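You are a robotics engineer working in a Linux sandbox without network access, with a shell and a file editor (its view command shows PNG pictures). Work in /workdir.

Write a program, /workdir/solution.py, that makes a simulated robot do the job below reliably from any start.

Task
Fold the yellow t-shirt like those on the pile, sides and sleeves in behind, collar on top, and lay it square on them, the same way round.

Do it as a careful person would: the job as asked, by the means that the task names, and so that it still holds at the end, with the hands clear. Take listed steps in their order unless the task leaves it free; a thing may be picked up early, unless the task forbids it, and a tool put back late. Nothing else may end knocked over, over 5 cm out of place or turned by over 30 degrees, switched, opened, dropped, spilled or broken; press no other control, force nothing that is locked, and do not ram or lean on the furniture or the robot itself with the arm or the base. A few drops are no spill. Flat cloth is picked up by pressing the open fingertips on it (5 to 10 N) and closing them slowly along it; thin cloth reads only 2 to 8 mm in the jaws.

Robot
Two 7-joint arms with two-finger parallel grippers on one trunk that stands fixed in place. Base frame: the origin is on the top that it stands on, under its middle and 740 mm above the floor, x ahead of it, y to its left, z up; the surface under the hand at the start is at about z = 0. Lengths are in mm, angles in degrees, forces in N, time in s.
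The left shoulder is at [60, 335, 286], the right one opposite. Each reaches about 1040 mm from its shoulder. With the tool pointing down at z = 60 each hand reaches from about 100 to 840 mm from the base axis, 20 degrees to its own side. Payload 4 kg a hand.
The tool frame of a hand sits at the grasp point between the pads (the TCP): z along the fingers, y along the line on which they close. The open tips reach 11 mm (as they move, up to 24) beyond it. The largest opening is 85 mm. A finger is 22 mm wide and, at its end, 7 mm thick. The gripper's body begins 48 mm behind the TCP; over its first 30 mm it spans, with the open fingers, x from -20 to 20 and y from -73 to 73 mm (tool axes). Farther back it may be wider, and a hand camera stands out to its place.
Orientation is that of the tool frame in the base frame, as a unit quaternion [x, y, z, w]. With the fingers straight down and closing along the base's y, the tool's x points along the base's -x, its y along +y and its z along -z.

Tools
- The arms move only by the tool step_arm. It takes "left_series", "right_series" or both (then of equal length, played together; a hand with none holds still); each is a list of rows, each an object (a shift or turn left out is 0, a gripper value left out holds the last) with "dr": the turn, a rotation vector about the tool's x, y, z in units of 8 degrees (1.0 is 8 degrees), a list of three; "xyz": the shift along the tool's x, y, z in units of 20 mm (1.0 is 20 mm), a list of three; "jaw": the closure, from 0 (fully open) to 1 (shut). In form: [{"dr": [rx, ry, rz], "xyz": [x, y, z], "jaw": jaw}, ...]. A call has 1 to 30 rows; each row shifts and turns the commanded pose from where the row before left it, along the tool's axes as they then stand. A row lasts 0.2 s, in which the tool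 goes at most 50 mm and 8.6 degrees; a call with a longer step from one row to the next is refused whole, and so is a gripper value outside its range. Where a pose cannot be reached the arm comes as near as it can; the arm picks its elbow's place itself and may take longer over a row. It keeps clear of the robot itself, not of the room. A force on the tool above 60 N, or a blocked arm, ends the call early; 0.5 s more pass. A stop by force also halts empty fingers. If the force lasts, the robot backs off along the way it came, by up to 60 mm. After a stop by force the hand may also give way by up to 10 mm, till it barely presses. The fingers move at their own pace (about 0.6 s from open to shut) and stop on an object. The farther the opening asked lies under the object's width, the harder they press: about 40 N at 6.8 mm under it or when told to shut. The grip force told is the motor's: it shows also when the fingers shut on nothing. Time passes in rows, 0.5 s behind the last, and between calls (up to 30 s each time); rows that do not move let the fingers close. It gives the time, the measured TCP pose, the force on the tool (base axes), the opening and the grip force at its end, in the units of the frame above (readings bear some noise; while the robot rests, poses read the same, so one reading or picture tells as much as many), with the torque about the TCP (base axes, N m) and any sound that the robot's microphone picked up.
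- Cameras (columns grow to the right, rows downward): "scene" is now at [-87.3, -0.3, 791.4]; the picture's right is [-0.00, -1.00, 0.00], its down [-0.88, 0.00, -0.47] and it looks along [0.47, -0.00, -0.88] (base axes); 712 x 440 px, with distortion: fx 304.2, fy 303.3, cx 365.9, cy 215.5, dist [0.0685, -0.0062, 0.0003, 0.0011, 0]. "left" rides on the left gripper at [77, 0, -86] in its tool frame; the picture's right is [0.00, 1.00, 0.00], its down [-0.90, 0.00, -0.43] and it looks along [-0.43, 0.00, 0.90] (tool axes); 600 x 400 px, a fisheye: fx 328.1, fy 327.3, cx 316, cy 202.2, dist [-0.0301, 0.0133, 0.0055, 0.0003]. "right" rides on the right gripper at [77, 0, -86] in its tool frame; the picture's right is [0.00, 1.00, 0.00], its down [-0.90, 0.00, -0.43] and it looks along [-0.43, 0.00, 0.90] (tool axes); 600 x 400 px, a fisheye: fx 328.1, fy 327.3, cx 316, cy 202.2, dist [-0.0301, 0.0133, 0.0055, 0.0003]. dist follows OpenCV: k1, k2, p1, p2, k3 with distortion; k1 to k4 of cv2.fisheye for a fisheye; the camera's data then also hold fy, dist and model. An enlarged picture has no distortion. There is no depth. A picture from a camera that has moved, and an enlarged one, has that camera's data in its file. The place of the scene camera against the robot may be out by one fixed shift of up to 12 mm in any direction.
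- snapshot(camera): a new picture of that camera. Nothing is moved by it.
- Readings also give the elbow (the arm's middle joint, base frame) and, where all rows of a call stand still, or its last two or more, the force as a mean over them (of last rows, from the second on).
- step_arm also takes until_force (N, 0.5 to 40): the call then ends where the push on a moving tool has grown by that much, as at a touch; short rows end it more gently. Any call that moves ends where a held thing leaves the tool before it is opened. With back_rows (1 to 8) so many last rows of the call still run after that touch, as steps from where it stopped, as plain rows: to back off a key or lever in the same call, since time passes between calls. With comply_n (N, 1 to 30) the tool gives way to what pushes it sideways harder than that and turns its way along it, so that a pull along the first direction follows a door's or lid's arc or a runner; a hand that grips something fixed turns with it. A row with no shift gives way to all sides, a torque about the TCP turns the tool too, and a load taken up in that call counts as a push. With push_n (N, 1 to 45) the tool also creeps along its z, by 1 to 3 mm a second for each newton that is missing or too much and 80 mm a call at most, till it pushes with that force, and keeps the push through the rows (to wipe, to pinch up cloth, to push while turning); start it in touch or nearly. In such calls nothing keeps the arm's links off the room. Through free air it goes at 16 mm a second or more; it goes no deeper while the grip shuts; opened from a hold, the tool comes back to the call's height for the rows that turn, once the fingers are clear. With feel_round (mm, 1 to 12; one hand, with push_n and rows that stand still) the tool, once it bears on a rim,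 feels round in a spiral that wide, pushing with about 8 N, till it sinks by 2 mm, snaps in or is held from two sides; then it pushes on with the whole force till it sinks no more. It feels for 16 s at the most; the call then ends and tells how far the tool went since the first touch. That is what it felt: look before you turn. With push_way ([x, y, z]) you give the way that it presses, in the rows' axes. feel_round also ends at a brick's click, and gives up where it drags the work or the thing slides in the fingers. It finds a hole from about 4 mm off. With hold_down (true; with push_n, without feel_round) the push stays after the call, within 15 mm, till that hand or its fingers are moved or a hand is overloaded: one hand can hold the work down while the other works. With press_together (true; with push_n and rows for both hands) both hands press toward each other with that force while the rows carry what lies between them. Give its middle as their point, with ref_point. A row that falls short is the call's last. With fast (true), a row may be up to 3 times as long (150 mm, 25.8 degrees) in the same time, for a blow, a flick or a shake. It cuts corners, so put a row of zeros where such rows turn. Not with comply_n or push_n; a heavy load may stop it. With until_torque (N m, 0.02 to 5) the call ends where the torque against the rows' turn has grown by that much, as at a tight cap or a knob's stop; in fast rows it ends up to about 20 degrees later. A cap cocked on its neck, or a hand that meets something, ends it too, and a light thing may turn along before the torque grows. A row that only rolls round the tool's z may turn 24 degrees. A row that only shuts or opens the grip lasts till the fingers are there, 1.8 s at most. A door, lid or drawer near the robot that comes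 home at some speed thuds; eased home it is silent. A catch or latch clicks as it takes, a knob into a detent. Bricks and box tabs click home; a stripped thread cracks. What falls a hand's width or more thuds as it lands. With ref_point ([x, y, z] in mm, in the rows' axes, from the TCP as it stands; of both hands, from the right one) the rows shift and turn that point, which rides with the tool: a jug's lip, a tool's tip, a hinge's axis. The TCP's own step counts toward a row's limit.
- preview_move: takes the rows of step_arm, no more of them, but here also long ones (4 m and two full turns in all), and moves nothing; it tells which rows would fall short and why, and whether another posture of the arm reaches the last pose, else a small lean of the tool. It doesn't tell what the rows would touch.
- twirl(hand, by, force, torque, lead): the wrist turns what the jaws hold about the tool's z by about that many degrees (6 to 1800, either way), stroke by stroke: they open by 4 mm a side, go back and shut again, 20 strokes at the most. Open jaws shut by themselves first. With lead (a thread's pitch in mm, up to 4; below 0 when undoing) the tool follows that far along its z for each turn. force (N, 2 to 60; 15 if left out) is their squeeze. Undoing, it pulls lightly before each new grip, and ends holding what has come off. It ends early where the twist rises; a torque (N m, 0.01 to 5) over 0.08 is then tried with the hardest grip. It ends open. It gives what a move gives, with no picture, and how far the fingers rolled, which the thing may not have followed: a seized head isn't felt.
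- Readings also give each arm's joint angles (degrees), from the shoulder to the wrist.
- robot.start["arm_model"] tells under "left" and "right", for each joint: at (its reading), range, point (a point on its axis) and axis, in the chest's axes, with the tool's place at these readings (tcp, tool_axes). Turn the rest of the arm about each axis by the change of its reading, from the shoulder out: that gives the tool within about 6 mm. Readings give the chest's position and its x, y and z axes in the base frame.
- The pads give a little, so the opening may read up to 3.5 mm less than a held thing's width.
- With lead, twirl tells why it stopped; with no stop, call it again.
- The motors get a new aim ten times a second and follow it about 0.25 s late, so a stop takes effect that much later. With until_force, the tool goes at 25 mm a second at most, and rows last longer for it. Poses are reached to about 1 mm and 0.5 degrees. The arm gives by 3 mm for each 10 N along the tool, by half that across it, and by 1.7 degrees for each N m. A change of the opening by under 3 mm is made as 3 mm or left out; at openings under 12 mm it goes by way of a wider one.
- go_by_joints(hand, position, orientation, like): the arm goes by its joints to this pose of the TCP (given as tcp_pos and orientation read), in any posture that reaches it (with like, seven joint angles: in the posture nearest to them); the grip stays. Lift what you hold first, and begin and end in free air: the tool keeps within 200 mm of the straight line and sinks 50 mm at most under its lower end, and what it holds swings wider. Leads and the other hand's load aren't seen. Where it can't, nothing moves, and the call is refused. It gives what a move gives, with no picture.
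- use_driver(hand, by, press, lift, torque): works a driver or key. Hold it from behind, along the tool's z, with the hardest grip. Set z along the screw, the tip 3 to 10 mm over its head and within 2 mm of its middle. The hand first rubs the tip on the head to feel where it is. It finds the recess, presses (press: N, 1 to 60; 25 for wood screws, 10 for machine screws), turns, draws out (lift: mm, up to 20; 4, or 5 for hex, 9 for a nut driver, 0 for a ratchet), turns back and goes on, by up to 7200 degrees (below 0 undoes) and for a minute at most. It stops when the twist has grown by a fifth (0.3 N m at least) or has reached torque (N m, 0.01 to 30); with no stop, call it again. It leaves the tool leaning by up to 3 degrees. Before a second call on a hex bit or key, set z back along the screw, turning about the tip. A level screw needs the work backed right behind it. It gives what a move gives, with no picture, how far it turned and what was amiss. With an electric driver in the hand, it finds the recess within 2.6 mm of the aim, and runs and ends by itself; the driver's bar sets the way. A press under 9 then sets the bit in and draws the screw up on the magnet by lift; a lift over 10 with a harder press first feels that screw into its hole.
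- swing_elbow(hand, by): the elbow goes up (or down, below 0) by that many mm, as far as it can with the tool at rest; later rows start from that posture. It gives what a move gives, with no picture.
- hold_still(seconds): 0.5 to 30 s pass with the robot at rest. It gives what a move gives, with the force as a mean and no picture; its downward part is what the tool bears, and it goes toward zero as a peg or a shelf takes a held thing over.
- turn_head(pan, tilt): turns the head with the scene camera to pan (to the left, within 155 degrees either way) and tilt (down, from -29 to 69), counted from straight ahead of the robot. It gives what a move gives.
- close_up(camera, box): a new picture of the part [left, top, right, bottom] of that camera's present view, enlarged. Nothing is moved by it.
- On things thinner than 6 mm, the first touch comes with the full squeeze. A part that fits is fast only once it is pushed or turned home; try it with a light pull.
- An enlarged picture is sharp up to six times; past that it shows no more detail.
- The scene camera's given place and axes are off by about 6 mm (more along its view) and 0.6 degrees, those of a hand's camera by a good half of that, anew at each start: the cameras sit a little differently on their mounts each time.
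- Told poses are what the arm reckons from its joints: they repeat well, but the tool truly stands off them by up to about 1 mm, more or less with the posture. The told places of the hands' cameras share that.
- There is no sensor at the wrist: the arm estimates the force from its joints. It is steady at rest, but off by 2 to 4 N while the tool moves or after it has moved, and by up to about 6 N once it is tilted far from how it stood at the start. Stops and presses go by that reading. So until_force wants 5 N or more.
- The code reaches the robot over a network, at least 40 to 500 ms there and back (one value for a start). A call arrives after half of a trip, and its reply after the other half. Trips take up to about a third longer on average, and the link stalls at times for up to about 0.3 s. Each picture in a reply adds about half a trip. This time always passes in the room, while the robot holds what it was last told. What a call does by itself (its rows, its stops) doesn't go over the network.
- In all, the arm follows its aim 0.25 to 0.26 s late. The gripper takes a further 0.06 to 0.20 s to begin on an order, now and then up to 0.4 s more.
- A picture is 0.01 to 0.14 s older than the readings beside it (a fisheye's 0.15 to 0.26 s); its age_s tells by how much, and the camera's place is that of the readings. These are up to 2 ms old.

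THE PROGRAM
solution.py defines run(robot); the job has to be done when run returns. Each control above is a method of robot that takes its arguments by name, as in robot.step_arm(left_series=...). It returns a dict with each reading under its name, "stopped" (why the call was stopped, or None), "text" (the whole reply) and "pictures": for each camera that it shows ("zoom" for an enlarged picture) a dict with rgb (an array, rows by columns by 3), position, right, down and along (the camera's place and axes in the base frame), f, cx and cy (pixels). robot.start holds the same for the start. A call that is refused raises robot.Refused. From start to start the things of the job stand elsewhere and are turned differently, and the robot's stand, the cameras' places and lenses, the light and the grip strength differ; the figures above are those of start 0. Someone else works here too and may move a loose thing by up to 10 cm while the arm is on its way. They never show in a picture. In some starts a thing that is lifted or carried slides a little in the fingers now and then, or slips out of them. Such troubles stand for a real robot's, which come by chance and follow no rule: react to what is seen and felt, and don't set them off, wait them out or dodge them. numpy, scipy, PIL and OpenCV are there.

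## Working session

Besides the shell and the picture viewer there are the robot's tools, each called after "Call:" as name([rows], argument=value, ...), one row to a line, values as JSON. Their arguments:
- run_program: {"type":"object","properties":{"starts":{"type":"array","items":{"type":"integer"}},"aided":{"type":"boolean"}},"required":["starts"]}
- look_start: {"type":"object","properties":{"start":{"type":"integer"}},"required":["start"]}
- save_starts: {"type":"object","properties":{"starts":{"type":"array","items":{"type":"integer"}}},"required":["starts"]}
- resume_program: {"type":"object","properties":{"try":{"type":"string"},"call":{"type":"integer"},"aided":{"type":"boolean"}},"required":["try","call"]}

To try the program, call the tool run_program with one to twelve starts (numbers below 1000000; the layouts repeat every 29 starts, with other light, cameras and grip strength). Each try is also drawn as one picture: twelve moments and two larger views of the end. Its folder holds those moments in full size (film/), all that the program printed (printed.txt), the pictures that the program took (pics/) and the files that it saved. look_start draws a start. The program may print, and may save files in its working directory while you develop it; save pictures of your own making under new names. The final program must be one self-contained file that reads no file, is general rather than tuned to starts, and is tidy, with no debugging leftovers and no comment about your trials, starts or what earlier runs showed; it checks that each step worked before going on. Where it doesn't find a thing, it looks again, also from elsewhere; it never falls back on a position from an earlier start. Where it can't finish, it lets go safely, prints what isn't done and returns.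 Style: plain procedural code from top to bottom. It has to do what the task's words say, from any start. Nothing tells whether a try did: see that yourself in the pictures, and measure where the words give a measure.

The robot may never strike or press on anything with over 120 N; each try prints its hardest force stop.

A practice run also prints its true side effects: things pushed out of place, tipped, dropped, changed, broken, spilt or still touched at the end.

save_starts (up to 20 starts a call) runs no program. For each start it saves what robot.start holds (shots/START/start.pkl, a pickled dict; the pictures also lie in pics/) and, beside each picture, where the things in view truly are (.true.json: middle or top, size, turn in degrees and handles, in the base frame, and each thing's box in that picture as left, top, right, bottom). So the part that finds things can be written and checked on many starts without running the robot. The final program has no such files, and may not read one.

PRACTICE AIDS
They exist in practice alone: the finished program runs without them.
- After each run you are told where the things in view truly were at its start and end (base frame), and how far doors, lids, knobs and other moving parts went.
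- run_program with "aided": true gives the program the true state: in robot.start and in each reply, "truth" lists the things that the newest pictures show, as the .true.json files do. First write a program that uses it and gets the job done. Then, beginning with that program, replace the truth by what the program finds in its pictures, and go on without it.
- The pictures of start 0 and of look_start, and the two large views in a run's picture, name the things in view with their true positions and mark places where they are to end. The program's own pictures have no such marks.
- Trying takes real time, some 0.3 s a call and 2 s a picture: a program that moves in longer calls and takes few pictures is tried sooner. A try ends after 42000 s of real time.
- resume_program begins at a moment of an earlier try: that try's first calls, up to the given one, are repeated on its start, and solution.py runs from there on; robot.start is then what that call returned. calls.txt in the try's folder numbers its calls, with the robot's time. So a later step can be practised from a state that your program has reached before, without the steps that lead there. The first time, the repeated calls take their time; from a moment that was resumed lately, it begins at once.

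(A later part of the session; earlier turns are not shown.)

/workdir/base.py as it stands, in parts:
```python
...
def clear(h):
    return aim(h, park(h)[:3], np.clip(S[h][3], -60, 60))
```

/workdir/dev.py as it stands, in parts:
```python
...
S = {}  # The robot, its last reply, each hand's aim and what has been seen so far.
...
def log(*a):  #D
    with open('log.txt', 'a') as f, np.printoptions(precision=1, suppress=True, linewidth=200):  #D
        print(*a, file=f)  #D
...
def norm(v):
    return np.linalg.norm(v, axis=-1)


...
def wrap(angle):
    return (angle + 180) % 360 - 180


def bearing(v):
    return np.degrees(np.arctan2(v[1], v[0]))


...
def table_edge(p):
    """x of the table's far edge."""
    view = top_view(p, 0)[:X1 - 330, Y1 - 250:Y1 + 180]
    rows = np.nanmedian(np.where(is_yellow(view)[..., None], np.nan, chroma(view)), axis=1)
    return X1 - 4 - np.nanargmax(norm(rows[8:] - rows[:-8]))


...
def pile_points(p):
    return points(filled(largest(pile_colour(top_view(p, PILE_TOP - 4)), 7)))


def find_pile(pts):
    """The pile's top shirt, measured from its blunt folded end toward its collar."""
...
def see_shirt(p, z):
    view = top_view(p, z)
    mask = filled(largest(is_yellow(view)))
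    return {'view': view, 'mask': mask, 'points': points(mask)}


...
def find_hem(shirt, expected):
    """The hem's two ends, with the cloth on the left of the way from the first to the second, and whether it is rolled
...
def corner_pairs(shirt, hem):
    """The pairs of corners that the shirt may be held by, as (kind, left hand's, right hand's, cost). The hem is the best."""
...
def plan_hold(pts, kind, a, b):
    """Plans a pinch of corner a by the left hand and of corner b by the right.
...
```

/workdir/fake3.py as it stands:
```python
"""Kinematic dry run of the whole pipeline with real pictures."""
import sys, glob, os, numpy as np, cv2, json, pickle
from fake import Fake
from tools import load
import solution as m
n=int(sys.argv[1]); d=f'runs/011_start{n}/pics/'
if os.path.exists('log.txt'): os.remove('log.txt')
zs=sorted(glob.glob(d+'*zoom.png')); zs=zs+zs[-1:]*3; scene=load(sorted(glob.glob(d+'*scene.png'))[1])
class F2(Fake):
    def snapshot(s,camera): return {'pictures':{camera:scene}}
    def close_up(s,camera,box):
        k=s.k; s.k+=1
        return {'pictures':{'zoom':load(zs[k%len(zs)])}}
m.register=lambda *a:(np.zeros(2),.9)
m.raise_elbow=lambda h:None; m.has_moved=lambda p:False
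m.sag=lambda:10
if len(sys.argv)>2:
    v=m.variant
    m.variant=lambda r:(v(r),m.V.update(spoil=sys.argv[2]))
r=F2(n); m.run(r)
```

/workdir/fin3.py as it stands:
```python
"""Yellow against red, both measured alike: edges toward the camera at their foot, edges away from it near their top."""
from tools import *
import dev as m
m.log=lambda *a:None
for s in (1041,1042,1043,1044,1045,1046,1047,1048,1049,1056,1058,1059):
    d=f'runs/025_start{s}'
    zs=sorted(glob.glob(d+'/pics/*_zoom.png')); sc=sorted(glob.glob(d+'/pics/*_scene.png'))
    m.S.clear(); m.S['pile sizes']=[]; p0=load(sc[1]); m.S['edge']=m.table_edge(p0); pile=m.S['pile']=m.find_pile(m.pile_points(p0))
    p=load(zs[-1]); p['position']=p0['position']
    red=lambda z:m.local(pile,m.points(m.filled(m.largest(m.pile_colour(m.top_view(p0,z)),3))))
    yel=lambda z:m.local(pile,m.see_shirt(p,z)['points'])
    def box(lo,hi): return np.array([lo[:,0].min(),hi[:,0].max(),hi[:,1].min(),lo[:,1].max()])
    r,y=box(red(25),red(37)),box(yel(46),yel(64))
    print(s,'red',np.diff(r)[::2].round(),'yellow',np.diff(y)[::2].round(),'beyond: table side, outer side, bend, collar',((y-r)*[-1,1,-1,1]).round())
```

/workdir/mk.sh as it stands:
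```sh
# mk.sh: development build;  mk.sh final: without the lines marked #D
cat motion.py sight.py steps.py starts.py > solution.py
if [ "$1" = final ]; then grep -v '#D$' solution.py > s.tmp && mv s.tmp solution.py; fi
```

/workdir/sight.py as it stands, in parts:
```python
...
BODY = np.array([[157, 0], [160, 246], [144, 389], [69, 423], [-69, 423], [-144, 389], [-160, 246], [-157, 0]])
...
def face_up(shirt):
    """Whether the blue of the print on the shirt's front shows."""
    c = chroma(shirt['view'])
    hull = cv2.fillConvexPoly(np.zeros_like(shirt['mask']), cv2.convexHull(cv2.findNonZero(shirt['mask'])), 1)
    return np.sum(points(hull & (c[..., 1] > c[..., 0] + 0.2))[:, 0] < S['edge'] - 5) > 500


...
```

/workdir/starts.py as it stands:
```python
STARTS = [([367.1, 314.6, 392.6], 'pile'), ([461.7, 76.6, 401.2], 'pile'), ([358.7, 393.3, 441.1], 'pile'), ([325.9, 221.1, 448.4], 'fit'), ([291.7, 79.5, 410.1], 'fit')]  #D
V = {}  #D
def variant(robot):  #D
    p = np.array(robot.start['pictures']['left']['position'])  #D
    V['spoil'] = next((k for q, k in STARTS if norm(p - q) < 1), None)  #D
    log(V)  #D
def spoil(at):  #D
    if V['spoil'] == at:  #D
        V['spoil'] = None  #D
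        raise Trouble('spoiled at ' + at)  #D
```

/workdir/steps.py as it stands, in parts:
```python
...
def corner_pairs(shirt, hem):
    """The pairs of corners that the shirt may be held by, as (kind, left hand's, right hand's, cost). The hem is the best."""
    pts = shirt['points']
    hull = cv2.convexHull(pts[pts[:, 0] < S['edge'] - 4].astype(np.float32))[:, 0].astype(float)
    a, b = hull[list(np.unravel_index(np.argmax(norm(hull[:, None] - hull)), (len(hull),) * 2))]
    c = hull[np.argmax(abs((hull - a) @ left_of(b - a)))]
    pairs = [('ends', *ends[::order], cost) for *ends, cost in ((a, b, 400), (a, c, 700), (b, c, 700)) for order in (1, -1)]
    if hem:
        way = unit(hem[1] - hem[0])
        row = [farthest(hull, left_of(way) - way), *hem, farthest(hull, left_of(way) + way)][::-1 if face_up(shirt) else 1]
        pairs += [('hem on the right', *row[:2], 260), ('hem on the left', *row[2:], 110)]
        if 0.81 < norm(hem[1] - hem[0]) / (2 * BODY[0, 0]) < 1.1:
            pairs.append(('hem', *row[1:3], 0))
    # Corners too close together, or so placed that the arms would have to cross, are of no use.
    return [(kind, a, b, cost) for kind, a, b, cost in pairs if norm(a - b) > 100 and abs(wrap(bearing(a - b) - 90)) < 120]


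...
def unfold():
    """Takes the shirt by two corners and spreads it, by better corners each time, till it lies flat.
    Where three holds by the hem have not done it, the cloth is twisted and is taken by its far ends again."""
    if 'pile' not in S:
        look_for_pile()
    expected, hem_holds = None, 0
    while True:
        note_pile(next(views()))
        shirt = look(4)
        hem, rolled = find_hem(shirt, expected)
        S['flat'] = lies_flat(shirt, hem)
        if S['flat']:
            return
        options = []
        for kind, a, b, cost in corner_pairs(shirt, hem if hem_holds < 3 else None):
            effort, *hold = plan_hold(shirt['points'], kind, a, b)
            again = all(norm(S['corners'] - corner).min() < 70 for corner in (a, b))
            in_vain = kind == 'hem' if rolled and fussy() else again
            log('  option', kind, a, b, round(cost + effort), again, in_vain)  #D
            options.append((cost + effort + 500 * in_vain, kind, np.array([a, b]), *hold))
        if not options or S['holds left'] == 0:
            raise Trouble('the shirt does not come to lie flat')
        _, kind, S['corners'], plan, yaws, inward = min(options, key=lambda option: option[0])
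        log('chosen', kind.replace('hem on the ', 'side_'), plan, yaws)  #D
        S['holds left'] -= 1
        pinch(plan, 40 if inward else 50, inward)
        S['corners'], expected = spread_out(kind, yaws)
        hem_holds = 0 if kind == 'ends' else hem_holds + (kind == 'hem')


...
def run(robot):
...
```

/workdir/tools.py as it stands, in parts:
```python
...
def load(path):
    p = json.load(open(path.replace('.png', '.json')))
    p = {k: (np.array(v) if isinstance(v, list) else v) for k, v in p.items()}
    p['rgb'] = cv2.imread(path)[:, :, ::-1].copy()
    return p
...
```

View /workdir/v/a.jpg

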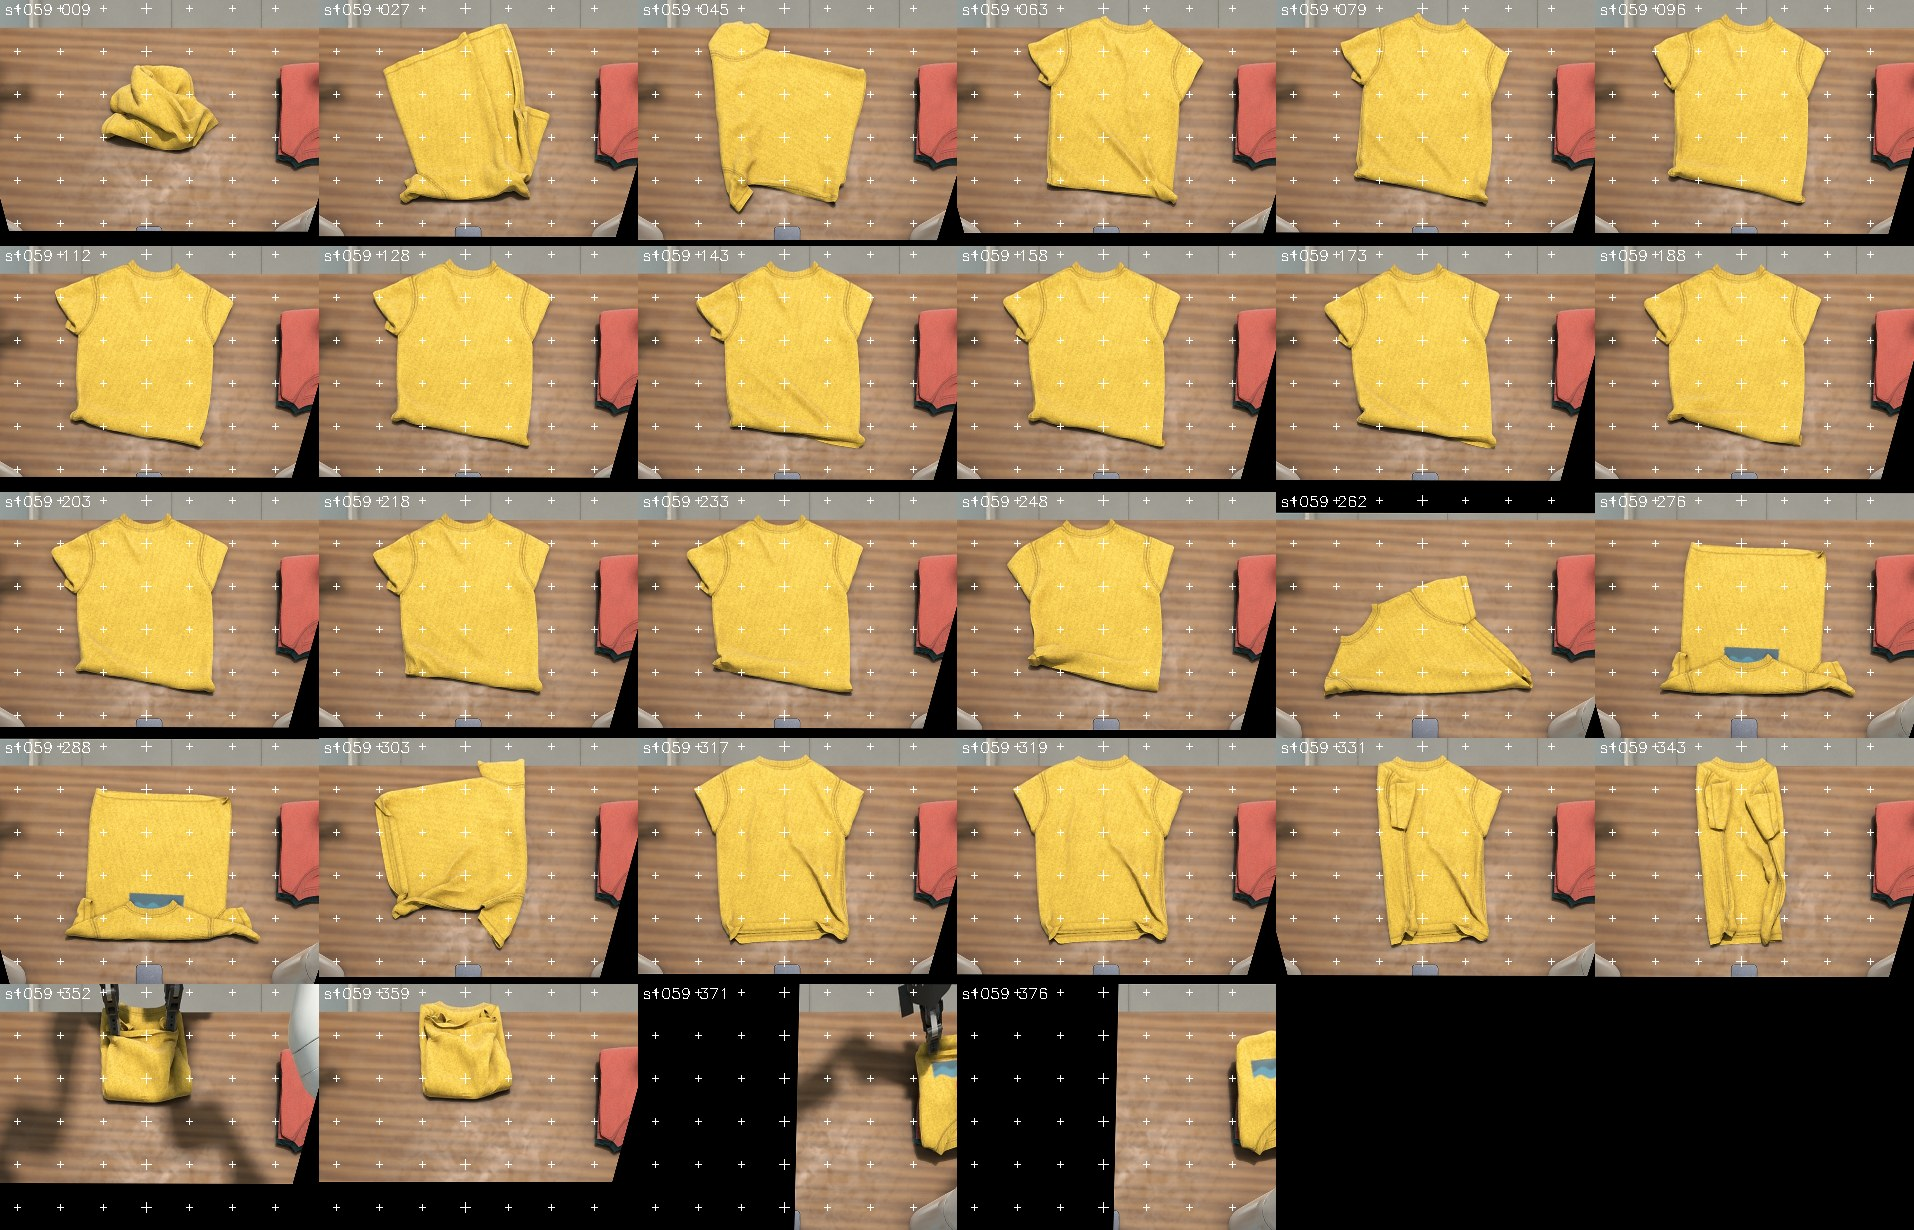

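```bash
cd /workdir; cat > t33.py <<'E'
import sys,re
from tools import *
import dev as m
np.set_printoptions(precision=0,suppress=True,linewidth=220)
m.log=lambda *a:None
s=sys.argv[1]; d=f'runs/025_start{s}'
sc=sorted(glob.glob(d+'/pics/*_scene.png'))
for n in sys.argv[2].split(','):
    m.S.clear(); m.S['pile sizes']=[]; p0=load(sc[1]); m.S['edge']=m.table_edge(p0); m.S['pile']=m.find_pile(m.pile_points(p0)); m.S['holds left']=20
    m.S.update(left=np.array([470,270,260,0,0,0.]),right=np.array([470,-400,260,0,0,0.]))
    m.S['picture']=load(f'{d}/pics/{n}_zoom.png'); sh=m.see_shirt(m.S['picture'],4)
    hem,rolled=m.find_hem(sh,np.array([180,-10.]))
    print(n,'edge',m.S['edge'],'hem',hem,rolled,'| without expectation',m.find_hem(sh,None)[0] is not None)
    O=[]
    for kind,a,b,c in m.corner_pairs(sh,hem):
        e,plan,yaws,_=m.plan_hold(sh['points'],kind,a,b); O.append((round(c+e),kind,a,b))
    for o in sorted(O,key=lambda o:o[0])[:7]: print('  ',*o)
    for f in sorted(glob.glob(d+'/pics/*_left.png')+glob.glob(d+'/pics/*_right.png')):
        if 0<int(os.path.basename(f)[:3])-int(n)<9: p=load(f); print('     ',f[-13:],p['position'],(100*p['along']))
E
python t33.py 1059 063,079,096,112,128,143,233,248
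```

```text
063 edge 558 hem [array([195., 129.]), array([ 151., -165.])] True | without expectation False
   29 hem [195. 129.] [ 151. -165.]
   155 hem on the left [ 151. -165.] [ 486. -226.]
   305 hem on the right [517. 175.] [195. 129.]
   447 ends [519. 173.] [ 149. -165.]
   729 ends [519. 173.] [ 481. -230.]
   744 ends [ 149. -165.] [ 481. -230.]
   783 ends [ 481. -230.] [ 149. -165.]
      /066_left.png [250.  60. 182.] [-32.  40. -86.]
      067_right.png [220. -80. 166.] [-43. -48. -76.]
079 edge 558 hem [array([212., 156.]), array([ 149., -148.])] True | without expectation False
   29 hem [212. 156.] [ 149. -148.]
   156 hem on the left [ 149. -148.] [ 496. -197.]
   306 hem on the right [522. 189.] [212. 156.]
   441 ends [522. 189.] [ 148. -148.]
   729 ends [522. 189.] [ 496. -197.]
   746 ends [ 148. -148.] [ 496. -197.]
   772 ends [ 496. -197.] [ 148. -148.]
      /082_left.png [263.  84. 180.] [-30.  41. -86.]
      083_right.png [219. -74. 175.] [-43. -39. -82.]
096 edge 558 hem [array([216., 169.]), array([ 152., -143.])] True | without expectation False
   27 hem [216. 169.] [ 152. -143.]
   157 hem on the left [ 152. -143.] [ 497. -191.]
   309 hem on the right [522. 187.] [216. 169.]
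   441 ends [515. 199.] [ 151. -144.]
   729 ends [515. 199.] [ 500. -189.]
   747 ends [ 151. -144.] [ 500. -189.]
   773 ends [ 500. -189.] [ 151. -144.]
      /099_left.png [264.  83. 174.] [-30.  49. -82.]
      100_right.png [217. -63. 173.] [-39. -43. -81.]
112 edge 558 hem [array([220., 175.]), array([ 157., -125.])] True | without expectation False
   19 hem [220. 175.] [ 157. -125.]
   154 hem on the left [ 157. -125.] [ 494. -197.]
   308 hem on the right [520. 208.] [220. 175.]
   436 ends [518. 211.] [ 155. -125.]
   729 ends [518. 211.] [ 493. -198.]
   744 ends [ 155. -125.] [ 493. -198.]
   769 ends [ 493. -198.] [ 155. -125.]
      /115_left.png [265.  89. 173.] [-27.  51. -81.]
      116_right.png [229. -58. 182.] [-40. -32. -86.]
128 edge 558 hem [array([218., 171.]), array([ 158., -144.])] True | without expectation False
   24 hem [218. 171.] [ 158. -144.]
   155 hem on the left [ 158. -144.] [ 504. -193.]
   306 hem on the right [515. 212.] [218. 171.]
   440 ends [512. 215.] [ 159. -147.]
   728 ends [512. 215.] [ 509. -189.]
   745 ends [ 159. -147.] [ 509. -189.]
   772 ends [ 509. -189.] [ 159. -147.]
      /131_left.png [267.  88. 174.] [-30.  49. -82.]
      132_right.png [227. -68. 172.] [-41. -42. -81.]
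143 edge 558 hem [array([203., 125.]), array([ 155., -175.])] True | without expectation False
   29 hem [203. 125.] [ 155. -175.]
   158 hem on the left [ 155. -175.] [ 506. -201.]
   302 hem on the right [497. 201.] [203. 125.]
   446 ends [495. 203.] [ 159. -181.]
   729 ends [495. 203.] [ 511. -197.]
   751 ends [ 159. -181.] [ 511. -197.]
   780 ends [ 511. -197.] [ 159. -181.]
      /146_left.png [270.  61. 180.] [-37.  35. -86.]
      147_right.png [212. -81. 166.] [-32. -56. -76.]
233 edge 558 hem [array([218., 165.]), array([ 160., -153.])] True | without expectation False
   26 hem [218. 165.] [ 160. -153.]
   156 hem on the left [ 160. -153.] [ 495. -178.]
   306 hem on the right [486. 221.] [218. 165.]
   440 ends [482. 225.] [ 160. -156.]
   728 ends [482. 225.] [ 494. -179.]
   747 ends [ 160. -156.] [ 494. -179.]
   772 ends [ 494. -179.] [ 160. -156.]
      /236_left.png [264.  82. 179.] [-25.  44. -86.]
      237_right.png [221. -70. 174.] [-36. -46. -81.]
248 edge 558 hem [array([225., 171.]), array([ 160., -124.])] True | without expectation False
   17 hem [225. 171.] [ 160. -124.]
   154 hem on the left [ 160. -124.] [ 494. -160.]
   310 hem on the right [494. 186.] [225. 171.]
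   437 ends [477. 205.] [ 161. -126.]
   731 ends [477. 205.] [ 496. -159.]
   745 ends [ 161. -126.] [ 496. -159.]
   766 ends [ 496. -159.] [ 161. -126.]
      /251_left.png [418. 136. 186.] [ 24.  37. -90.]
      252_right.png [230. -60. 180.] [-39. -32. -86.]
```

```bash
cd /workdir; for d in runs/025_start* runs/024_start*; do echo $d $(stat -c %y $d/solution.py | cut -c12-19) $(ls -tr --time-style=+%T -l $d/pics | sed -n 2p | awk '{print $6}') $(stat -c %y $d/film.png | cut -c12-19) $(tail -1 $d/calls.txt); done; for d in runs/023_start*; do echo $d $(grep -o 't=[0-9.]* real=[0-9]*' $d/log.txt | tail -1); done; nproc
```

```text
runs/025_start1041 05:33:32 00:00:00 00:00:00 334 664.1 s close_up
runs/025_start1042 05:33:33 00:00:00 00:00:00 110 242.9 s close_up
runs/025_start1043 05:32:53 00:00:00 00:00:00 110 218.4 s close_up
runs/025_start1044 05:32:53 00:00:00 00:00:00 110 233.5 s close_up
runs/025_start1045 05:33:31 00:00:00 00:00:00 110 257.4 s close_up
runs/025_start1046 05:33:32 00:00:00 00:00:00 124 287.5 s close_up
runs/025_start1047 05:32:51 00:00:00 00:00:00 158 337.1 s close_up
runs/025_start1048 05:33:31 00:00:00 00:00:00 135 292.1 s close_up
runs/025_start1049 05:32:53 00:00:00 00:00:00 110 218.6 s close_up
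runs/025_start1056 05:33:33 00:00:00 00:00:00 139 322.3 s close_up
runs/025_start1058 05:32:53 00:00:00 00:00:00 158 322.7 s close_up
runs/025_start1059 05:32:51 00:00:00 00:00:00 345 744.4 s close_up
runs/024_start1023 23:41:42 00:00:00 00:00:00 110 242.2 s close_up
runs/024_start1024 23:41:42 00:00:00 00:00:00 111 242.2 s close_up
runs/024_start1025 23:42:23 00:00:00 00:00:00 110 264.4 s close_up
runs/024_start1026 23:41:42 00:00:00 00:00:00 276 641.0 s close_up
runs/024_start1027 23:42:19 00:00:00 00:00:00 253 497.4 s close_up
runs/024_start1028 23:41:43 00:00:00 00:00:00 197 409.7 s close_up
runs/024_start1029 23:41:42 00:00:00 00:00:00 283 639.8 s go_by_joints
runs/024_start1030 23:42:19 00:00:00 00:00:00 355 753.8 s go_by_joints
runs/024_start1031 23:42:22 00:00:00 00:00:00 110 221.3 s close_up
runs/024_start1032 23:41:41 00:00:00 00:00:00 110 231.3 s close_up
runs/024_start1033 23:42:25 00:00:00 00:00:00 111 245.9 s close_up
runs/024_start1034 23:42:25 00:00:00 00:00:00 110 218.2 s close_up
runs/023_start1009 t=243.2 real=6558
runs/023_start1012 t=685.6 real=13872
runs/023_start1015 t=214.8 real=5357
runs/023_start1016 t=613.9 real=12311
runs/023_start1018 t=246.1 real=6434
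runs/023_start1019 t=483.2 real=10604
runs/023_start1020 t=1313.5 real=22606
runs/023_start1022 t=1212.5 real=19429
runs/023_start1035 t=270.6 real=7276
runs/023_start1037 t=317.3 real=8011
runs/023_start1039 t=264.2 real=7320
runs/023_start1040 t=289.0 real=7669
2
```

```bash
cd /workdir; mkdir -p old025; cp motion.py sight.py steps.py solution.py old025/; python - <<'E'
def sub(f,a,b):
    s=open(f).read(); assert s.count(a)==1,(f,a,s.count(a)); open(f,'w').write(s.replace(a,b))
sub('steps.py',"""    # Corners too close together, or so placed that the arms would have to cross, are of no use.
    return [(kind, a, b, cost) for kind, a, b, cost in pairs if norm(a - b) > 100 and abs(wrap(bearing(a - b) - 90)) < 120]
""","""    # The arms must not cross, least of all the right under the left, whose elbow would give way toward the wall.
    return [(kind, a, b, cost) for kind, a, b, cost in pairs if norm(a - b) > 100 and -120 < wrap(90 - bearing(a - b)) < 110]
""")
sub('steps.py',"""    Where three holds by the hem have not done it, the cloth is twisted and is taken by its far ends again.\"\"\"
""","""    The same corners serve twice in a row at the most, and after six holds at the hem the far ends are taken again.\"\"\"
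""")
sub('steps.py',"expected, hem_holds = None, 0","expected, hem_holds, repeated = None, 0, False")
sub('steps.py',"hem if hem_holds < 3 else None","hem if hem_holds < 6 else None")
sub('steps.py',"options.append((cost + effort + 500 * in_vain, kind, np.array([a, b]), *hold))","options.append((cost + effort + 500 * in_vain + 1000 * (again and repeated), again, kind, np.array([a, b]), *hold))")
sub('steps.py',"_, kind, S['corners'], plan, yaws, inward = min(","_, repeated, kind, S['corners'], plan, yaws, inward = min(")
sub('steps.py',"hem_holds = 0 if kind == 'ends' else hem_holds + (kind == 'hem')","hem_holds = 0 if kind == 'ends' else hem_holds + 1")
E
sh mk.sh final; cat motion.py sight.py steps.py starts.py > dev.py; diff old025/solution.py solution.py; python -m py_compile solution.py; awk 'length>130' solution.py
cat > fake5.py <<'E'
"""Feeds recorded looks to unfold() and prints which hold it takes at each."""
import sys, glob, importlib.util, numpy as np
from fake import Fake
from tools import load
spec=importlib.util.spec_from_file_location('m',sys.argv[1]); m=importlib.util.module_from_spec(spec); spec.loader.exec_module(m)
d=f'runs/025_start{sys.argv[2]}/pics/'; zs=sys.argv[3].split(','); scene=load(sorted(glob.glob(d+'*scene.png'))[1])
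class F2(Fake):
    def snapshot(s,camera): return {'pictures':{camera:scene}}
    def close_up(s,camera,box):
        if not zs: sys.exit()
        s.now=zs.pop(0); return {'pictures':{'zoom':load(d+s.now+'_zoom.png')}}
m.register=lambda *a:(np.zeros(2),.9)
m.raise_elbow=lambda h:None; m.has_moved=lambda p:False; m.sag=lambda:10
r=F2(18); so=m.spread_out
def spread(kind,yaws):
    print('  ',r.now,kind,m.S['corners'].round().tolist(),flush=True); return so(kind,yaws)
m.spread_out=spread
m.run(r)
E
for f in old025/solution.py solution.py; do (echo $f 1059; timeout 250 python fake5.py $f 1059 009,027,045,063,079,096,112; echo $f 1041; timeout 250 python fake5.py $f 1041 098,114,129,145,160) > /tmp/o_$(echo $f | tr / _).txt 2>&1 & done; wait; cat /tmp/o_*.txt
```

```text
779,780c779,780
<     # Corners too close together, or so placed that the arms would have to cross, are of no use.
<     return [(kind, a, b, cost) for kind, a, b, cost in pairs if norm(a - b) > 100 and abs(wrap(bearing(a - b) - 90)) < 120]
---
>     # The arms must not cross, least of all the right under the left, whose elbow would give way toward the wall.
>     return [(kind, a, b, cost) for kind, a, b, cost in pairs if norm(a - b) > 100 and -120 < wrap(90 - bearing(a - b)) < 110]
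841c841
<     Where three holds by the hem have not done it, the cloth is twisted and is taken by its far ends again."""
---
>     The same corners serve twice in a row at the most, and after six holds at the hem the far ends are taken again."""
844c844
<     expected, hem_holds = None, 0
---
>     expected, hem_holds, repeated = None, 0, False
853c853
<         for kind, a, b, cost in corner_pairs(shirt, hem if hem_holds < 3 else None):
---
>         for kind, a, b, cost in corner_pairs(shirt, hem if hem_holds < 6 else None):
857c857
<             options.append((cost + effort + 500 * in_vain, kind, np.array([a, b]), *hold))
---
>             options.append((cost + effort + 500 * in_vain + 1000 * (again and repeated), again, kind, np.array([a, b]), *hold))
860c860
<         _, kind, S['corners'], plan, yaws, inward = min(options, key=lambda option: option[0])
---
>         _, repeated, kind, S['corners'], plan, yaws, inward = min(options, key=lambda option: option[0])
864c864
<         hem_holds = 0 if kind == 'ends' else hem_holds + (kind == 'hem')
---
>         hem_holds = 0 if kind == 'ends' else hem_holds + 1
old025/solution.py 1059
   009 ends [[312.0, 104.0], [338.0, -164.0]]
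   027 hem [[307.0, -179.0], [561.0, -92.0]]
   045 hem on the left [[153.0, -118.0], [457.0, -183.0]]
   063 hem on the left [[194.0, 128.0], [153.0, -168.0]]
   079 hem on the left [[211.0, 156.0], [149.0, -149.0]]
   096 hem on the left [[214.0, 168.0], [152.0, -144.0]]
   112 hem on the left [[218.0, 174.0], [157.0, -126.0]]
old025/solution.py 1041
   098 hem on the left [[138.0, -60.0], [501.0, -53.0]]
   114 ends [[365.0, 181.0], [119.0, -224.0]]
   129 hem on the left [[140.0, 219.0], [121.0, -205.0]]
   145 ends [[170.0, 185.0], [230.0, -284.0]]
   160 hem [[385.0, 61.0], [128.0, 181.0]]
solution.py 1059
   009 ends [[312.0, 104.0], [338.0, -164.0]]
   027 hem [[307.0, -179.0], [561.0, -92.0]]
   045 hem on the left [[153.0, -118.0], [457.0, -183.0]]
   063 hem on the left [[194.0, 128.0], [153.0, -168.0]]
   079 ends [[522.0, 189.0], [148.0, -148.0]]
   096 ends [[515.0, 199.0], [151.0, -144.0]]
   112 ends [[518.0, 211.0], [155.0, -125.0]]
solution.py 1041
   098 hem on the left [[138.0, -60.0], [501.0, -53.0]]
   114 ends [[365.0, 181.0], [119.0, -224.0]]
   129 hem on the left [[140.0, 219.0], [121.0, -205.0]]
   145 ends [[170.0, 185.0], [230.0, -284.0]]
   160 ends [[127.0, 182.0], [352.0, -282.0]]
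```

```bash
cd /workdir; python - <<'E'
import glob,re,numpy as np
for f in sorted(glob.glob('runs/02[0-3]_start*/log.txt')):
    L=open(f).read().split('\n'); rev=False
    for i,l in enumerate(L):
        if l.startswith('  edges'):
            e=eval(l[8:]); best=max(e,key=lambda r:r[2]) if e else None; rev=False
        k=re.match(r'  option hem \[(.*?)\] \[(.*?)\]',l)
        if k:
            a,b=(np.array(k[j].split(),float) for j in (1,2)); rev=(b-a)@np.subtract(best[1],best[0])<0
        if l.startswith('chosen hem') and rev:
            out=[]
            for x in L[i+1:]:
                if x.startswith(('chosen','measure')): out.append('next: '+' '.join(x.split()[:2])[:18]); break
                if 'TROUBLE' in x: out.append(x[:60])
            print(f[5:-8],out)
E
python - <<'E'
def sub(f,a,b):
    s=open(f).read(); assert s.count(a)==1,(f,a,s.count(a)); open(f,'w').write(s.replace(a,b))
sub('/workdir/steps.py',"""        if 0.81 < norm(hem[1] - hem[0]) / (2 * BODY[0, 0]) < 1.1:
            pairs.append(('hem', *row[1:3], 0))
""","""        if not face_up(shirt) and 0.81 < norm(hem[1] - hem[0]) / (2 * BODY[0, 0]) < 1.1:
            pairs += [('hem', *hem, 0), ('ends', *hem[::-1], 300)]
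""")
E
sh mk.sh final; cat motion.py sight.py steps.py starts.py > dev.py; python -m py_compile solution.py; awk 'length>130' solution.py; grep -c '#D' solution.py
(timeout 200 python fake5.py solution.py 1041 098,114,129,145,160,231,257,272,286; timeout 100 python fake5.py solution.py 1059 262,276,303) > /tmp/o1.txt 2>&1 &
timeout 250 python fake3.py 18 | tail -2; wait; cat /tmp/o1.txt; rm -f log.txt; md5sum solution.py
```

```text
023_start1020 ['TROUBLE the fingers did not catch the cloth', 'next: chosen side_left']
023_start1020 ['TROUBLE the fingers did not catch the cloth', 'next: chosen side_left']
023_start1022 ['TROUBLE the fingers did not catch the cloth', 'next: chosen ends']
0
Done: the yellow shirt lies folded on the pile, collar up.
   098 hem on the left [[138.0, -60.0], [501.0, -53.0]]
   114 ends [[365.0, 181.0], [119.0, -224.0]]
   129 hem on the left [[140.0, 219.0], [121.0, -205.0]]
   145 ends [[172.0, 184.0], [431.0, -35.0]]
   160 hem on the left [[128.0, 181.0], [134.0, -300.0]]
   231 hem on the left [[421.0, 232.0], [501.0, -140.0]]
   257 hem [[449.0, 159.0], [173.0, 169.0]]
   272 hem on the right [[487.0, 196.0], [120.0, 153.0]]
   286 hem [[167.0, -139.0], [483.0, -114.0]]
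   262 hem on the right [[150.0, 226.0], [173.0, -254.0]]
   276 hem on the left [[478.0, -191.0], [151.0, -260.0]]
   303 hem [[474.0, 208.0], [203.0, 165.0]]
5a90e45ed85c3fbee5a9f2c43ac1bcb5  solution.py
```

Call:
run_program(starts=[1050,1051,1052,1053,1054,1064,1066,1068,1070,1088], aided=false)

```text
start 1050: the program ran to its end; ended at 224 s after 112 calls; force stops 0; side effects: none; picture: runs/026_start1050/film.png
truly, at the start (base frame, mm): yellow t-shirt middle [315.0, 12.0, 26.0], its own corners (two of the hem, then the upper outer ends) [[297.0, 15.0, 1.0], [343.0, -34.0, 1.0], [372.0, -64.0, 5.0], [235.0, 69.0, 1.0]], the middle of its top edge [342.0, -100.0, 1.0], 24% lying open; folded red t-shirt middle [345.0, -381.0, 31.0], turned 91.0 degrees; folded teal t-shirt middle [335.0, -385.0, 10.0], turned 89.0 degrees
truly, at the end (base frame, mm): yellow t-shirt middle [363.0, -379.0, 57.0], its own corners (two of the hem, then the upper outer ends) [[280.0, -409.0, 45.0], [297.0, -344.0, 44.0], [294.0, -312.0, 46.0], [323.0, -409.0, 59.0]], the middle of its top edge [243.0, -387.0, 43.0], 27% lying open; folded red t-shirt middle [345.0, -381.0, 31.0], turned 91.0 degrees; folded teal t-shirt middle [335.0, -385.0, 10.0], turned 89.0 degrees
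Done: the yellow shirt lies folded on the pile, collar up.

start 1051: the program ran to its end; ended at 239 s after 110 calls; force stops 0; side effects: none; picture: runs/026_start1051/film.png
truly, at the start (base frame, mm): yellow t-shirt middle [305.0, 137.0, 26.0], its own corners (two of the hem, then the upper outer ends) [[287.0, 143.0, 1.0], [322.0, 86.0, 1.0], [344.0, 51.0, 5.0], [237.0, 209.0, 1.0]], the middle of its top edge [307.0, 22.0, 1.0], 24% lying open; folded red t-shirt middle [345.0, -281.0, 31.0], turned 91.0 degrees; folded teal t-shirt middle [335.0, -285.0, 10.0], turned 89.0 degrees
truly, at the end (base frame, mm): yellow t-shirt middle [347.0, -287.0, 56.0], its own corners (two of the hem, then the upper outer ends) [[288.0, -292.0, 60.0], [262.0, -260.0, 52.0], [292.0, -234.0, 54.0], [281.0, -348.0, 43.0]], the middle of its top edge [227.0, -277.0, 39.0], 28% lying open; folded red t-shirt middle [345.0, -281.0, 31.0], turned 91.0 degrees; folded teal t-shirt middle [335.0, -285.0, 10.0], turned 89.0 degrees
Done: the yellow shirt lies folded on the pile, collar up.

start 1052: the program ran to its end; ended at 227 s after 110 calls; force stops 0; side effects: none; picture: runs/026_start1052/film.png
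truly, at the start (base frame, mm): yellow t-shirt middle [264.0, -64.0, 26.0], its own corners (two of the hem, then the upper outer ends) [[246.0, -61.0, 1.0], [289.0, -112.0, 1.0], [316.0, -144.0, 5.0], [187.0, -3.0, 1.0]], the middle of its top edge [284.0, -178.0, 1.0], 24% lying open; folded red t-shirt middle [345.0, -381.0, 31.0], turned 91.0 degrees; folded teal t-shirt middle [335.0, -385.0, 10.0], turned 89.0 degrees
truly, at the end (base frame, mm): yellow t-shirt middle [364.0, -388.0, 58.0], its own corners (two of the hem, then the upper outer ends) [[305.0, -470.0, 52.0], [316.0, -371.0, 54.0], [303.0, -349.0, 43.0], [315.0, -440.0, 54.0]], the middle of its top edge [232.0, -379.0, 45.0], 30% lying open; folded red t-shirt middle [345.0, -381.0, 31.0], turned 91.0 degrees; folded teal t-shirt middle [335.0, -385.0, 10.0], turned 89.0 degrees
Done: the yellow shirt lies folded on the pile, collar up.

start 1053: the program ran to its end; ended at 227 s after 109 calls; force stops 0; side effects: none; picture: runs/026_start1053/film.png
truly, at the start (base frame, mm): yellow t-shirt middle [211.0, 107.0, 26.0], its own corners (two of the hem, then the upper outer ends) [[195.0, 117.0, 1.0], [217.0, 54.0, 1.0], [232.0, 15.0, 5.0], [160.0, 192.0, 1.0]], the middle of its top edge [190.0, -6.0, 1.0], 24% lying open; folded red t-shirt middle [295.0, -331.0, 31.0], turned 91.0 degrees
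truly, at the end (base frame, mm): yellow t-shirt middle [313.0, -329.0, 55.0], its own corners (two of the hem, then the upper outer ends) [[226.0, -364.0, 47.0], [222.0, -300.0, 48.0], [257.0, -244.0, 44.0], [272.0, -328.0, 58.0]], the middle of its top edge [200.0, -343.0, 43.0], 27% lying open; folded red t-shirt middle [295.0, -331.0, 31.0], turned 91.0 degrees; folded teal t-shirt middle [285.0, -335.0, 10.0], turned 89.0 degrees
Done: the yellow shirt lies folded on the pile, collar up.

start 1054: the program ran to its end; ended at 275 s after 110 calls; force stops 0; side effects: none; picture: runs/026_start1054/film.png
truly, at the start (base frame, mm): yellow t-shirt middle [220.0, 51.0, 26.0], its own corners (two of the hem, then the upper outer ends) [[203.0, 59.0, 1.0], [232.0, -1.0, 1.0], [250.0, -39.0, 5.0], [161.0, 130.0, 1.0]], the middle of its top edge [210.0, -64.0, 1.0], 24% lying open; folded red t-shirt middle [345.0, -381.0, 31.0], turned 91.0 degrees; folded teal t-shirt middle [335.0, -385.0, 10.0], turned 89.0 degrees
truly, at the end (base frame, mm): yellow t-shirt middle [356.0, -387.0, 57.0], its own corners (two of the hem, then the upper outer ends) [[286.0, -439.0, 48.0], [290.0, -339.0, 59.0], [309.0, -336.0, 51.0], [285.0, -409.0, 51.0]], the middle of its top edge [241.0, -380.0, 43.0], 28% lying open; folded red t-shirt middle [345.0, -381.0, 31.0], turned 91.0 degrees; folded teal t-shirt middle [335.0, -385.0, 10.0], turned 89.0 degrees
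Done: the yellow shirt lies folded on the pile, collar up.

start 1064: the program ran to its end; ended at 280 s after 109 calls; force stops 0; side effects: none; picture: runs/026_start1064/film.png
truly, at the start (base frame, mm): yellow t-shirt middle [216.0, -42.0, 26.0], its own corners (two of the hem, then the upper outer ends) [[197.0, -38.0, 1.0], [239.0, -90.0, 1.0], [265.0, -123.0, 5.0], [140.0, 22.0, 1.0]], the middle of its top edge [232.0, -156.0, 1.0], 24% lying open; folded red t-shirt middle [345.0, -381.0, 31.0], turned 91.0 degrees; folded teal t-shirt middle [335.0, -385.0, 10.0], turned 89.0 degrees
truly, at the end (base frame, mm): yellow t-shirt middle [357.0, -375.0, 55.0], its own corners (two of the hem, then the upper outer ends) [[266.0, -441.0, 52.0], [258.0, -334.0, 49.0], [299.0, -329.0, 55.0], [307.0, -451.0, 64.0]], the middle of its top edge [243.0, -378.0, 43.0], 28% lying open; folded red t-shirt middle [345.0, -381.0, 31.0], turned 91.0 degrees; folded teal t-shirt middle [335.0, -385.0, 10.0], turned 89.0 degrees
Done: the yellow shirt lies folded on the pile, collar up.

start 1066: the program ran to its end; ended at 231 s after 109 calls; force stops 0; side effects: none; picture: runs/026_start1066/film.png
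truly, at the start (base frame, mm): yellow t-shirt middle [273.0, 94.0, 26.0], its own corners (two of the hem, then the upper outer ends) [[258.0, 106.0, 1.0], [271.0, 40.0, 1.0], [279.0, -1.0, 5.0], [236.0, 185.0, 1.0]], the middle of its top edge [234.0, -15.0, 1.0], 24% lying open; folded red t-shirt middle [345.0, -281.0, 31.0], turned 91.0 degrees; folded teal t-shirt middle [335.0, -285.0, 10.0], turned 89.0 degrees
truly, at the end (base frame, mm): yellow t-shirt middle [360.0, -279.0, 56.0], its own corners (two of the hem, then the upper outer ends) [[277.0, -326.0, 50.0], [286.0, -248.0, 56.0], [297.0, -228.0, 55.0], [306.0, -275.0, 55.0]], the middle of its top edge [242.0, -284.0, 43.0], 30% lying open; folded red t-shirt middle [345.0, -281.0, 31.0], turned 91.0 degrees; folded teal t-shirt middle [335.0, -285.0, 10.0], turned 89.0 degrees
Done: the yellow shirt lies folded on the pile, collar up.

start 1068: the program ran to its end; ended at 243 s after 111 calls; force stops 0; side effects: none; picture: runs/026_start1068/film.png
truly, at the start (base frame, mm): yellow t-shirt middle [247.0, 50.0, 26.0], its own corners (two of the hem, then the upper outer ends) [[230.0, 56.0, 1.0], [265.0, -1.0, 1.0], [287.0, -36.0, 5.0], [180.0, 122.0, 1.0]], the middle of its top edge [250.0, -65.0, 1.0], 24% lying open; folded red t-shirt middle [345.0, -381.0, 31.0], turned 91.0 degrees; folded teal t-shirt middle [335.0, -385.0, 10.0], turned 89.0 degrees
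truly, at the end (base frame, mm): yellow t-shirt middle [349.0, -387.0, 57.0], its own corners (two of the hem, then the upper outer ends) [[265.0, -419.0, 47.0], [273.0, -344.0, 46.0], [314.0, -439.0, 72.0], [281.0, -416.0, 59.0]], the middle of its top edge [231.0, -377.0, 41.0], 27% lying open; folded red t-shirt middle [345.0, -381.0, 31.0], turned 91.0 degrees; folded teal t-shirt middle [335.0, -385.0, 10.0], turned 89.0 degrees
Done: the yellow shirt lies folded on the pile, collar up.

start 1070: the program ran to its end; ended at 228 s after 109 calls; force stops 0; side effects: none; picture: runs/026_start1070/film.png
truly, at the start (base frame, mm): yellow t-shirt middle [192.0, -84.0, 26.0], its own corners (two of the hem, then the upper outer ends) [[173.0, -81.0, 1.0], [218.0, -130.0, 1.0], [247.0, -161.0, 5.0], [112.0, -26.0, 1.0]], the middle of its top edge [216.0, -196.0, 1.0], 24% lying open; folded red t-shirt middle [295.0, -431.0, 31.0], turned 91.0 degrees; folded teal t-shirt middle [285.0, -435.0, 10.0], turned 89.0 degrees
truly, at the end (base frame, mm): yellow t-shirt middle [308.0, -438.0, 56.0], its own corners (two of the hem, then the upper outer ends) [[236.0, -450.0, 63.0], [248.0, -409.0, 51.0], [250.0, -367.0, 43.0], [269.0, -416.0, 59.0]], the middle of its top edge [184.0, -447.0, 43.0], 29% lying open; folded red t-shirt middle [295.0, -431.0, 31.0], turned 91.0 degrees; folded teal t-shirt middle [285.0, -435.0, 10.0], turned 89.0 degrees
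Done: the yellow shirt lies folded on the pile, collar up.

start 1088: the program ran to its end; ended at 232 s after 110 calls; force stops 0; side effects: none; picture: runs/026_start1088/film.png
truly, at the start (base frame, mm): yellow t-shirt middle [355.0, -18.0, 26.0], its own corners (two of the hem, then the upper outer ends) [[341.0, -5.0, 1.0], [349.0, -71.0, 1.0], [355.0, -113.0, 5.0], [324.0, 75.0, 1.0]], the middle of its top edge [309.0, -124.0, 1.0], 24% lying open; folded red t-shirt middle [345.0, -381.0, 31.0], turned 91.0 degrees; folded teal t-shirt middle [335.0, -385.0, 10.0], turned 89.0 degrees
truly, at the end (base frame, mm): yellow t-shirt middle [352.0, -382.0, 56.0], its own corners (two of the hem, then the upper outer ends) [[270.0, -408.0, 49.0], [285.0, -342.0, 56.0], [298.0, -322.0, 52.0], [302.0, -377.0, 60.0]], the middle of its top edge [231.0, -379.0, 42.0], 28% lying open; folded red t-shirt middle [345.0, -381.0, 31.0], turned 91.0 degrees; folded teal t-shirt middle [335.0, -385.0, 10.0], turned 89.0 degrees
Done: the yellow shirt lies folded on the pile, collar up.
```

```bash
cd /workdir; python - <<'E'
import re
T={1050:(345,-381,243,-387),1051:(345,-281,227,-277),1052:(345,-381,232,-379),1053:(295,-331,200,-343),1054:(345,-381,241,-380),1064:(345,-381,243,-378),1066:(345,-281,242,-284),1068:(345,-381,231,-377),1070:(295,-431,184,-447),1088:(345,-381,231,-379)}
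s=open('fin2.py').read().replace('025_','026_'); s=re.sub(r'P=\{.*\}','P='+repr({k:v[:2] for k,v in T.items()}),s); open('fin2b.py','w').write(s)
s=open('fin3.py').read().replace('025_','026_'); s=re.sub(r'for s in \(1041.*\):','for s in '+repr(tuple(T))+':',s); open('fin3b.py','w').write(s)
s=open('fin4.py').read().replace('025_','026_').replace('v/a.jpg','v/b.jpg'); s=re.sub(r'T=\{.*\}','T='+repr(T),s); open('fin4b.py','w').write(s)
E
python fin2b.py >/dev/null; python fin3b.py; python fin4b.py; md5sum solution.py runs/026_start1050/solution.py
```

```text
1050 red [186. 214.] yellow [180. 237.] beyond: table side, outer side, bend, collar [-4. -2. 10. 13.]
1051 red [186. 217.] yellow [188. 243.] beyond: table side, outer side, bend, collar [-0.  2. -0. 26.]
1052 red [192. 221.] yellow [203. 264.] beyond: table side, outer side, bend, collar [-4. 15. 21. 22.]
1053 red [185. 213.] yellow [193. 230.] beyond: table side, outer side, bend, collar [7. 1. 9. 8.]
1054 red [190. 216.] yellow [197. 237.] beyond: table side, outer side, bend, collar [-4. 11.  8. 13.]
1064 red [183. 211.] yellow [196. 223.] beyond: table side, outer side, bend, collar [14. -1.  3.  9.]
1066 red [189. 213.] yellow [200. 244.] beyond: table side, outer side, bend, collar [ 4.  8. 13. 18.]
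1068 red [188. 216.] yellow [189. 241.] beyond: table side, outer side, bend, collar [-0.  2.  5. 20.]
1070 red [185. 221.] yellow [182. 255.] beyond: table side, outer side, bend, collar [-13.   9.  12.  22.]
1088 red [188. 217.] yellow [187. 243.] beyond: table side, outer side, bend, collar [-3.  2.  4. 22.]
1050 (1000, 1280, 3) bend x 466.0 beyond 6.5 | collar back seen 243.0 true 243 tips nearer by 14.0 beyond 1.5 | length 237.0 vs 229
1051 (1000, 1280, 3) bend x 439.0 beyond -20.5 | collar back seen 223.0 true 227 tips nearer by 7.0 beyond 10.5 | length 219.0 vs 229
1052 (1000, 1280, 3) bend x 474.0 beyond 14.5 | collar back seen 224.0 true 232 tips nearer by 15.0 beyond 13.5 | length 257.0 vs 229
1053 (1000, 1280, 3) bend x 416.0 beyond 6.5 | collar back seen 195.0 true 200 tips nearer by 19.0 beyond -0.5 | length 235.0 vs 229
1054 (1000, 1280, 3) bend x 458.0 beyond -1.5 | collar back seen 244.0 true 241 tips nearer by 10.0 beyond -0.5 | length 227.0 vs 229
1064 (1000, 1280, 3) bend x 454.0 beyond -5.5 | collar back seen 226.0 true 243 tips nearer by 13.0 beyond 0.5 | length 224.0 vs 229
1066 (1000, 1280, 3) bend x 468.0 beyond 8.5 | collar back seen 235.0 true 242 tips nearer by 17.0 beyond 5.5 | length 243.0 vs 229
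1068 (1000, 1280, 3) bend x 448.0 beyond -11.5 | collar back seen 214.0 true 231 tips nearer by 8.0 beyond 7.5 | length 225.0 vs 229
1070 (1000, 1280, 3) bend x 401.0 beyond -8.5 | collar back seen 178.0 true 184 tips nearer by 17.0 beyond 13.5 | length 234.0 vs 229
1088 (1000, 1280, 3) bend x 448.0 beyond -11.5 | collar back seen 222.0 true 231 tips nearer by 9.0 beyond 8.5 | length 226.0 vs 229
5a90e45ed85c3fbee5a9f2c43ac1bcb5  solution.py
5a90e45ed85c3fbee5a9f2c43ac1bcb5  runs/026_start1050/solution.py
```

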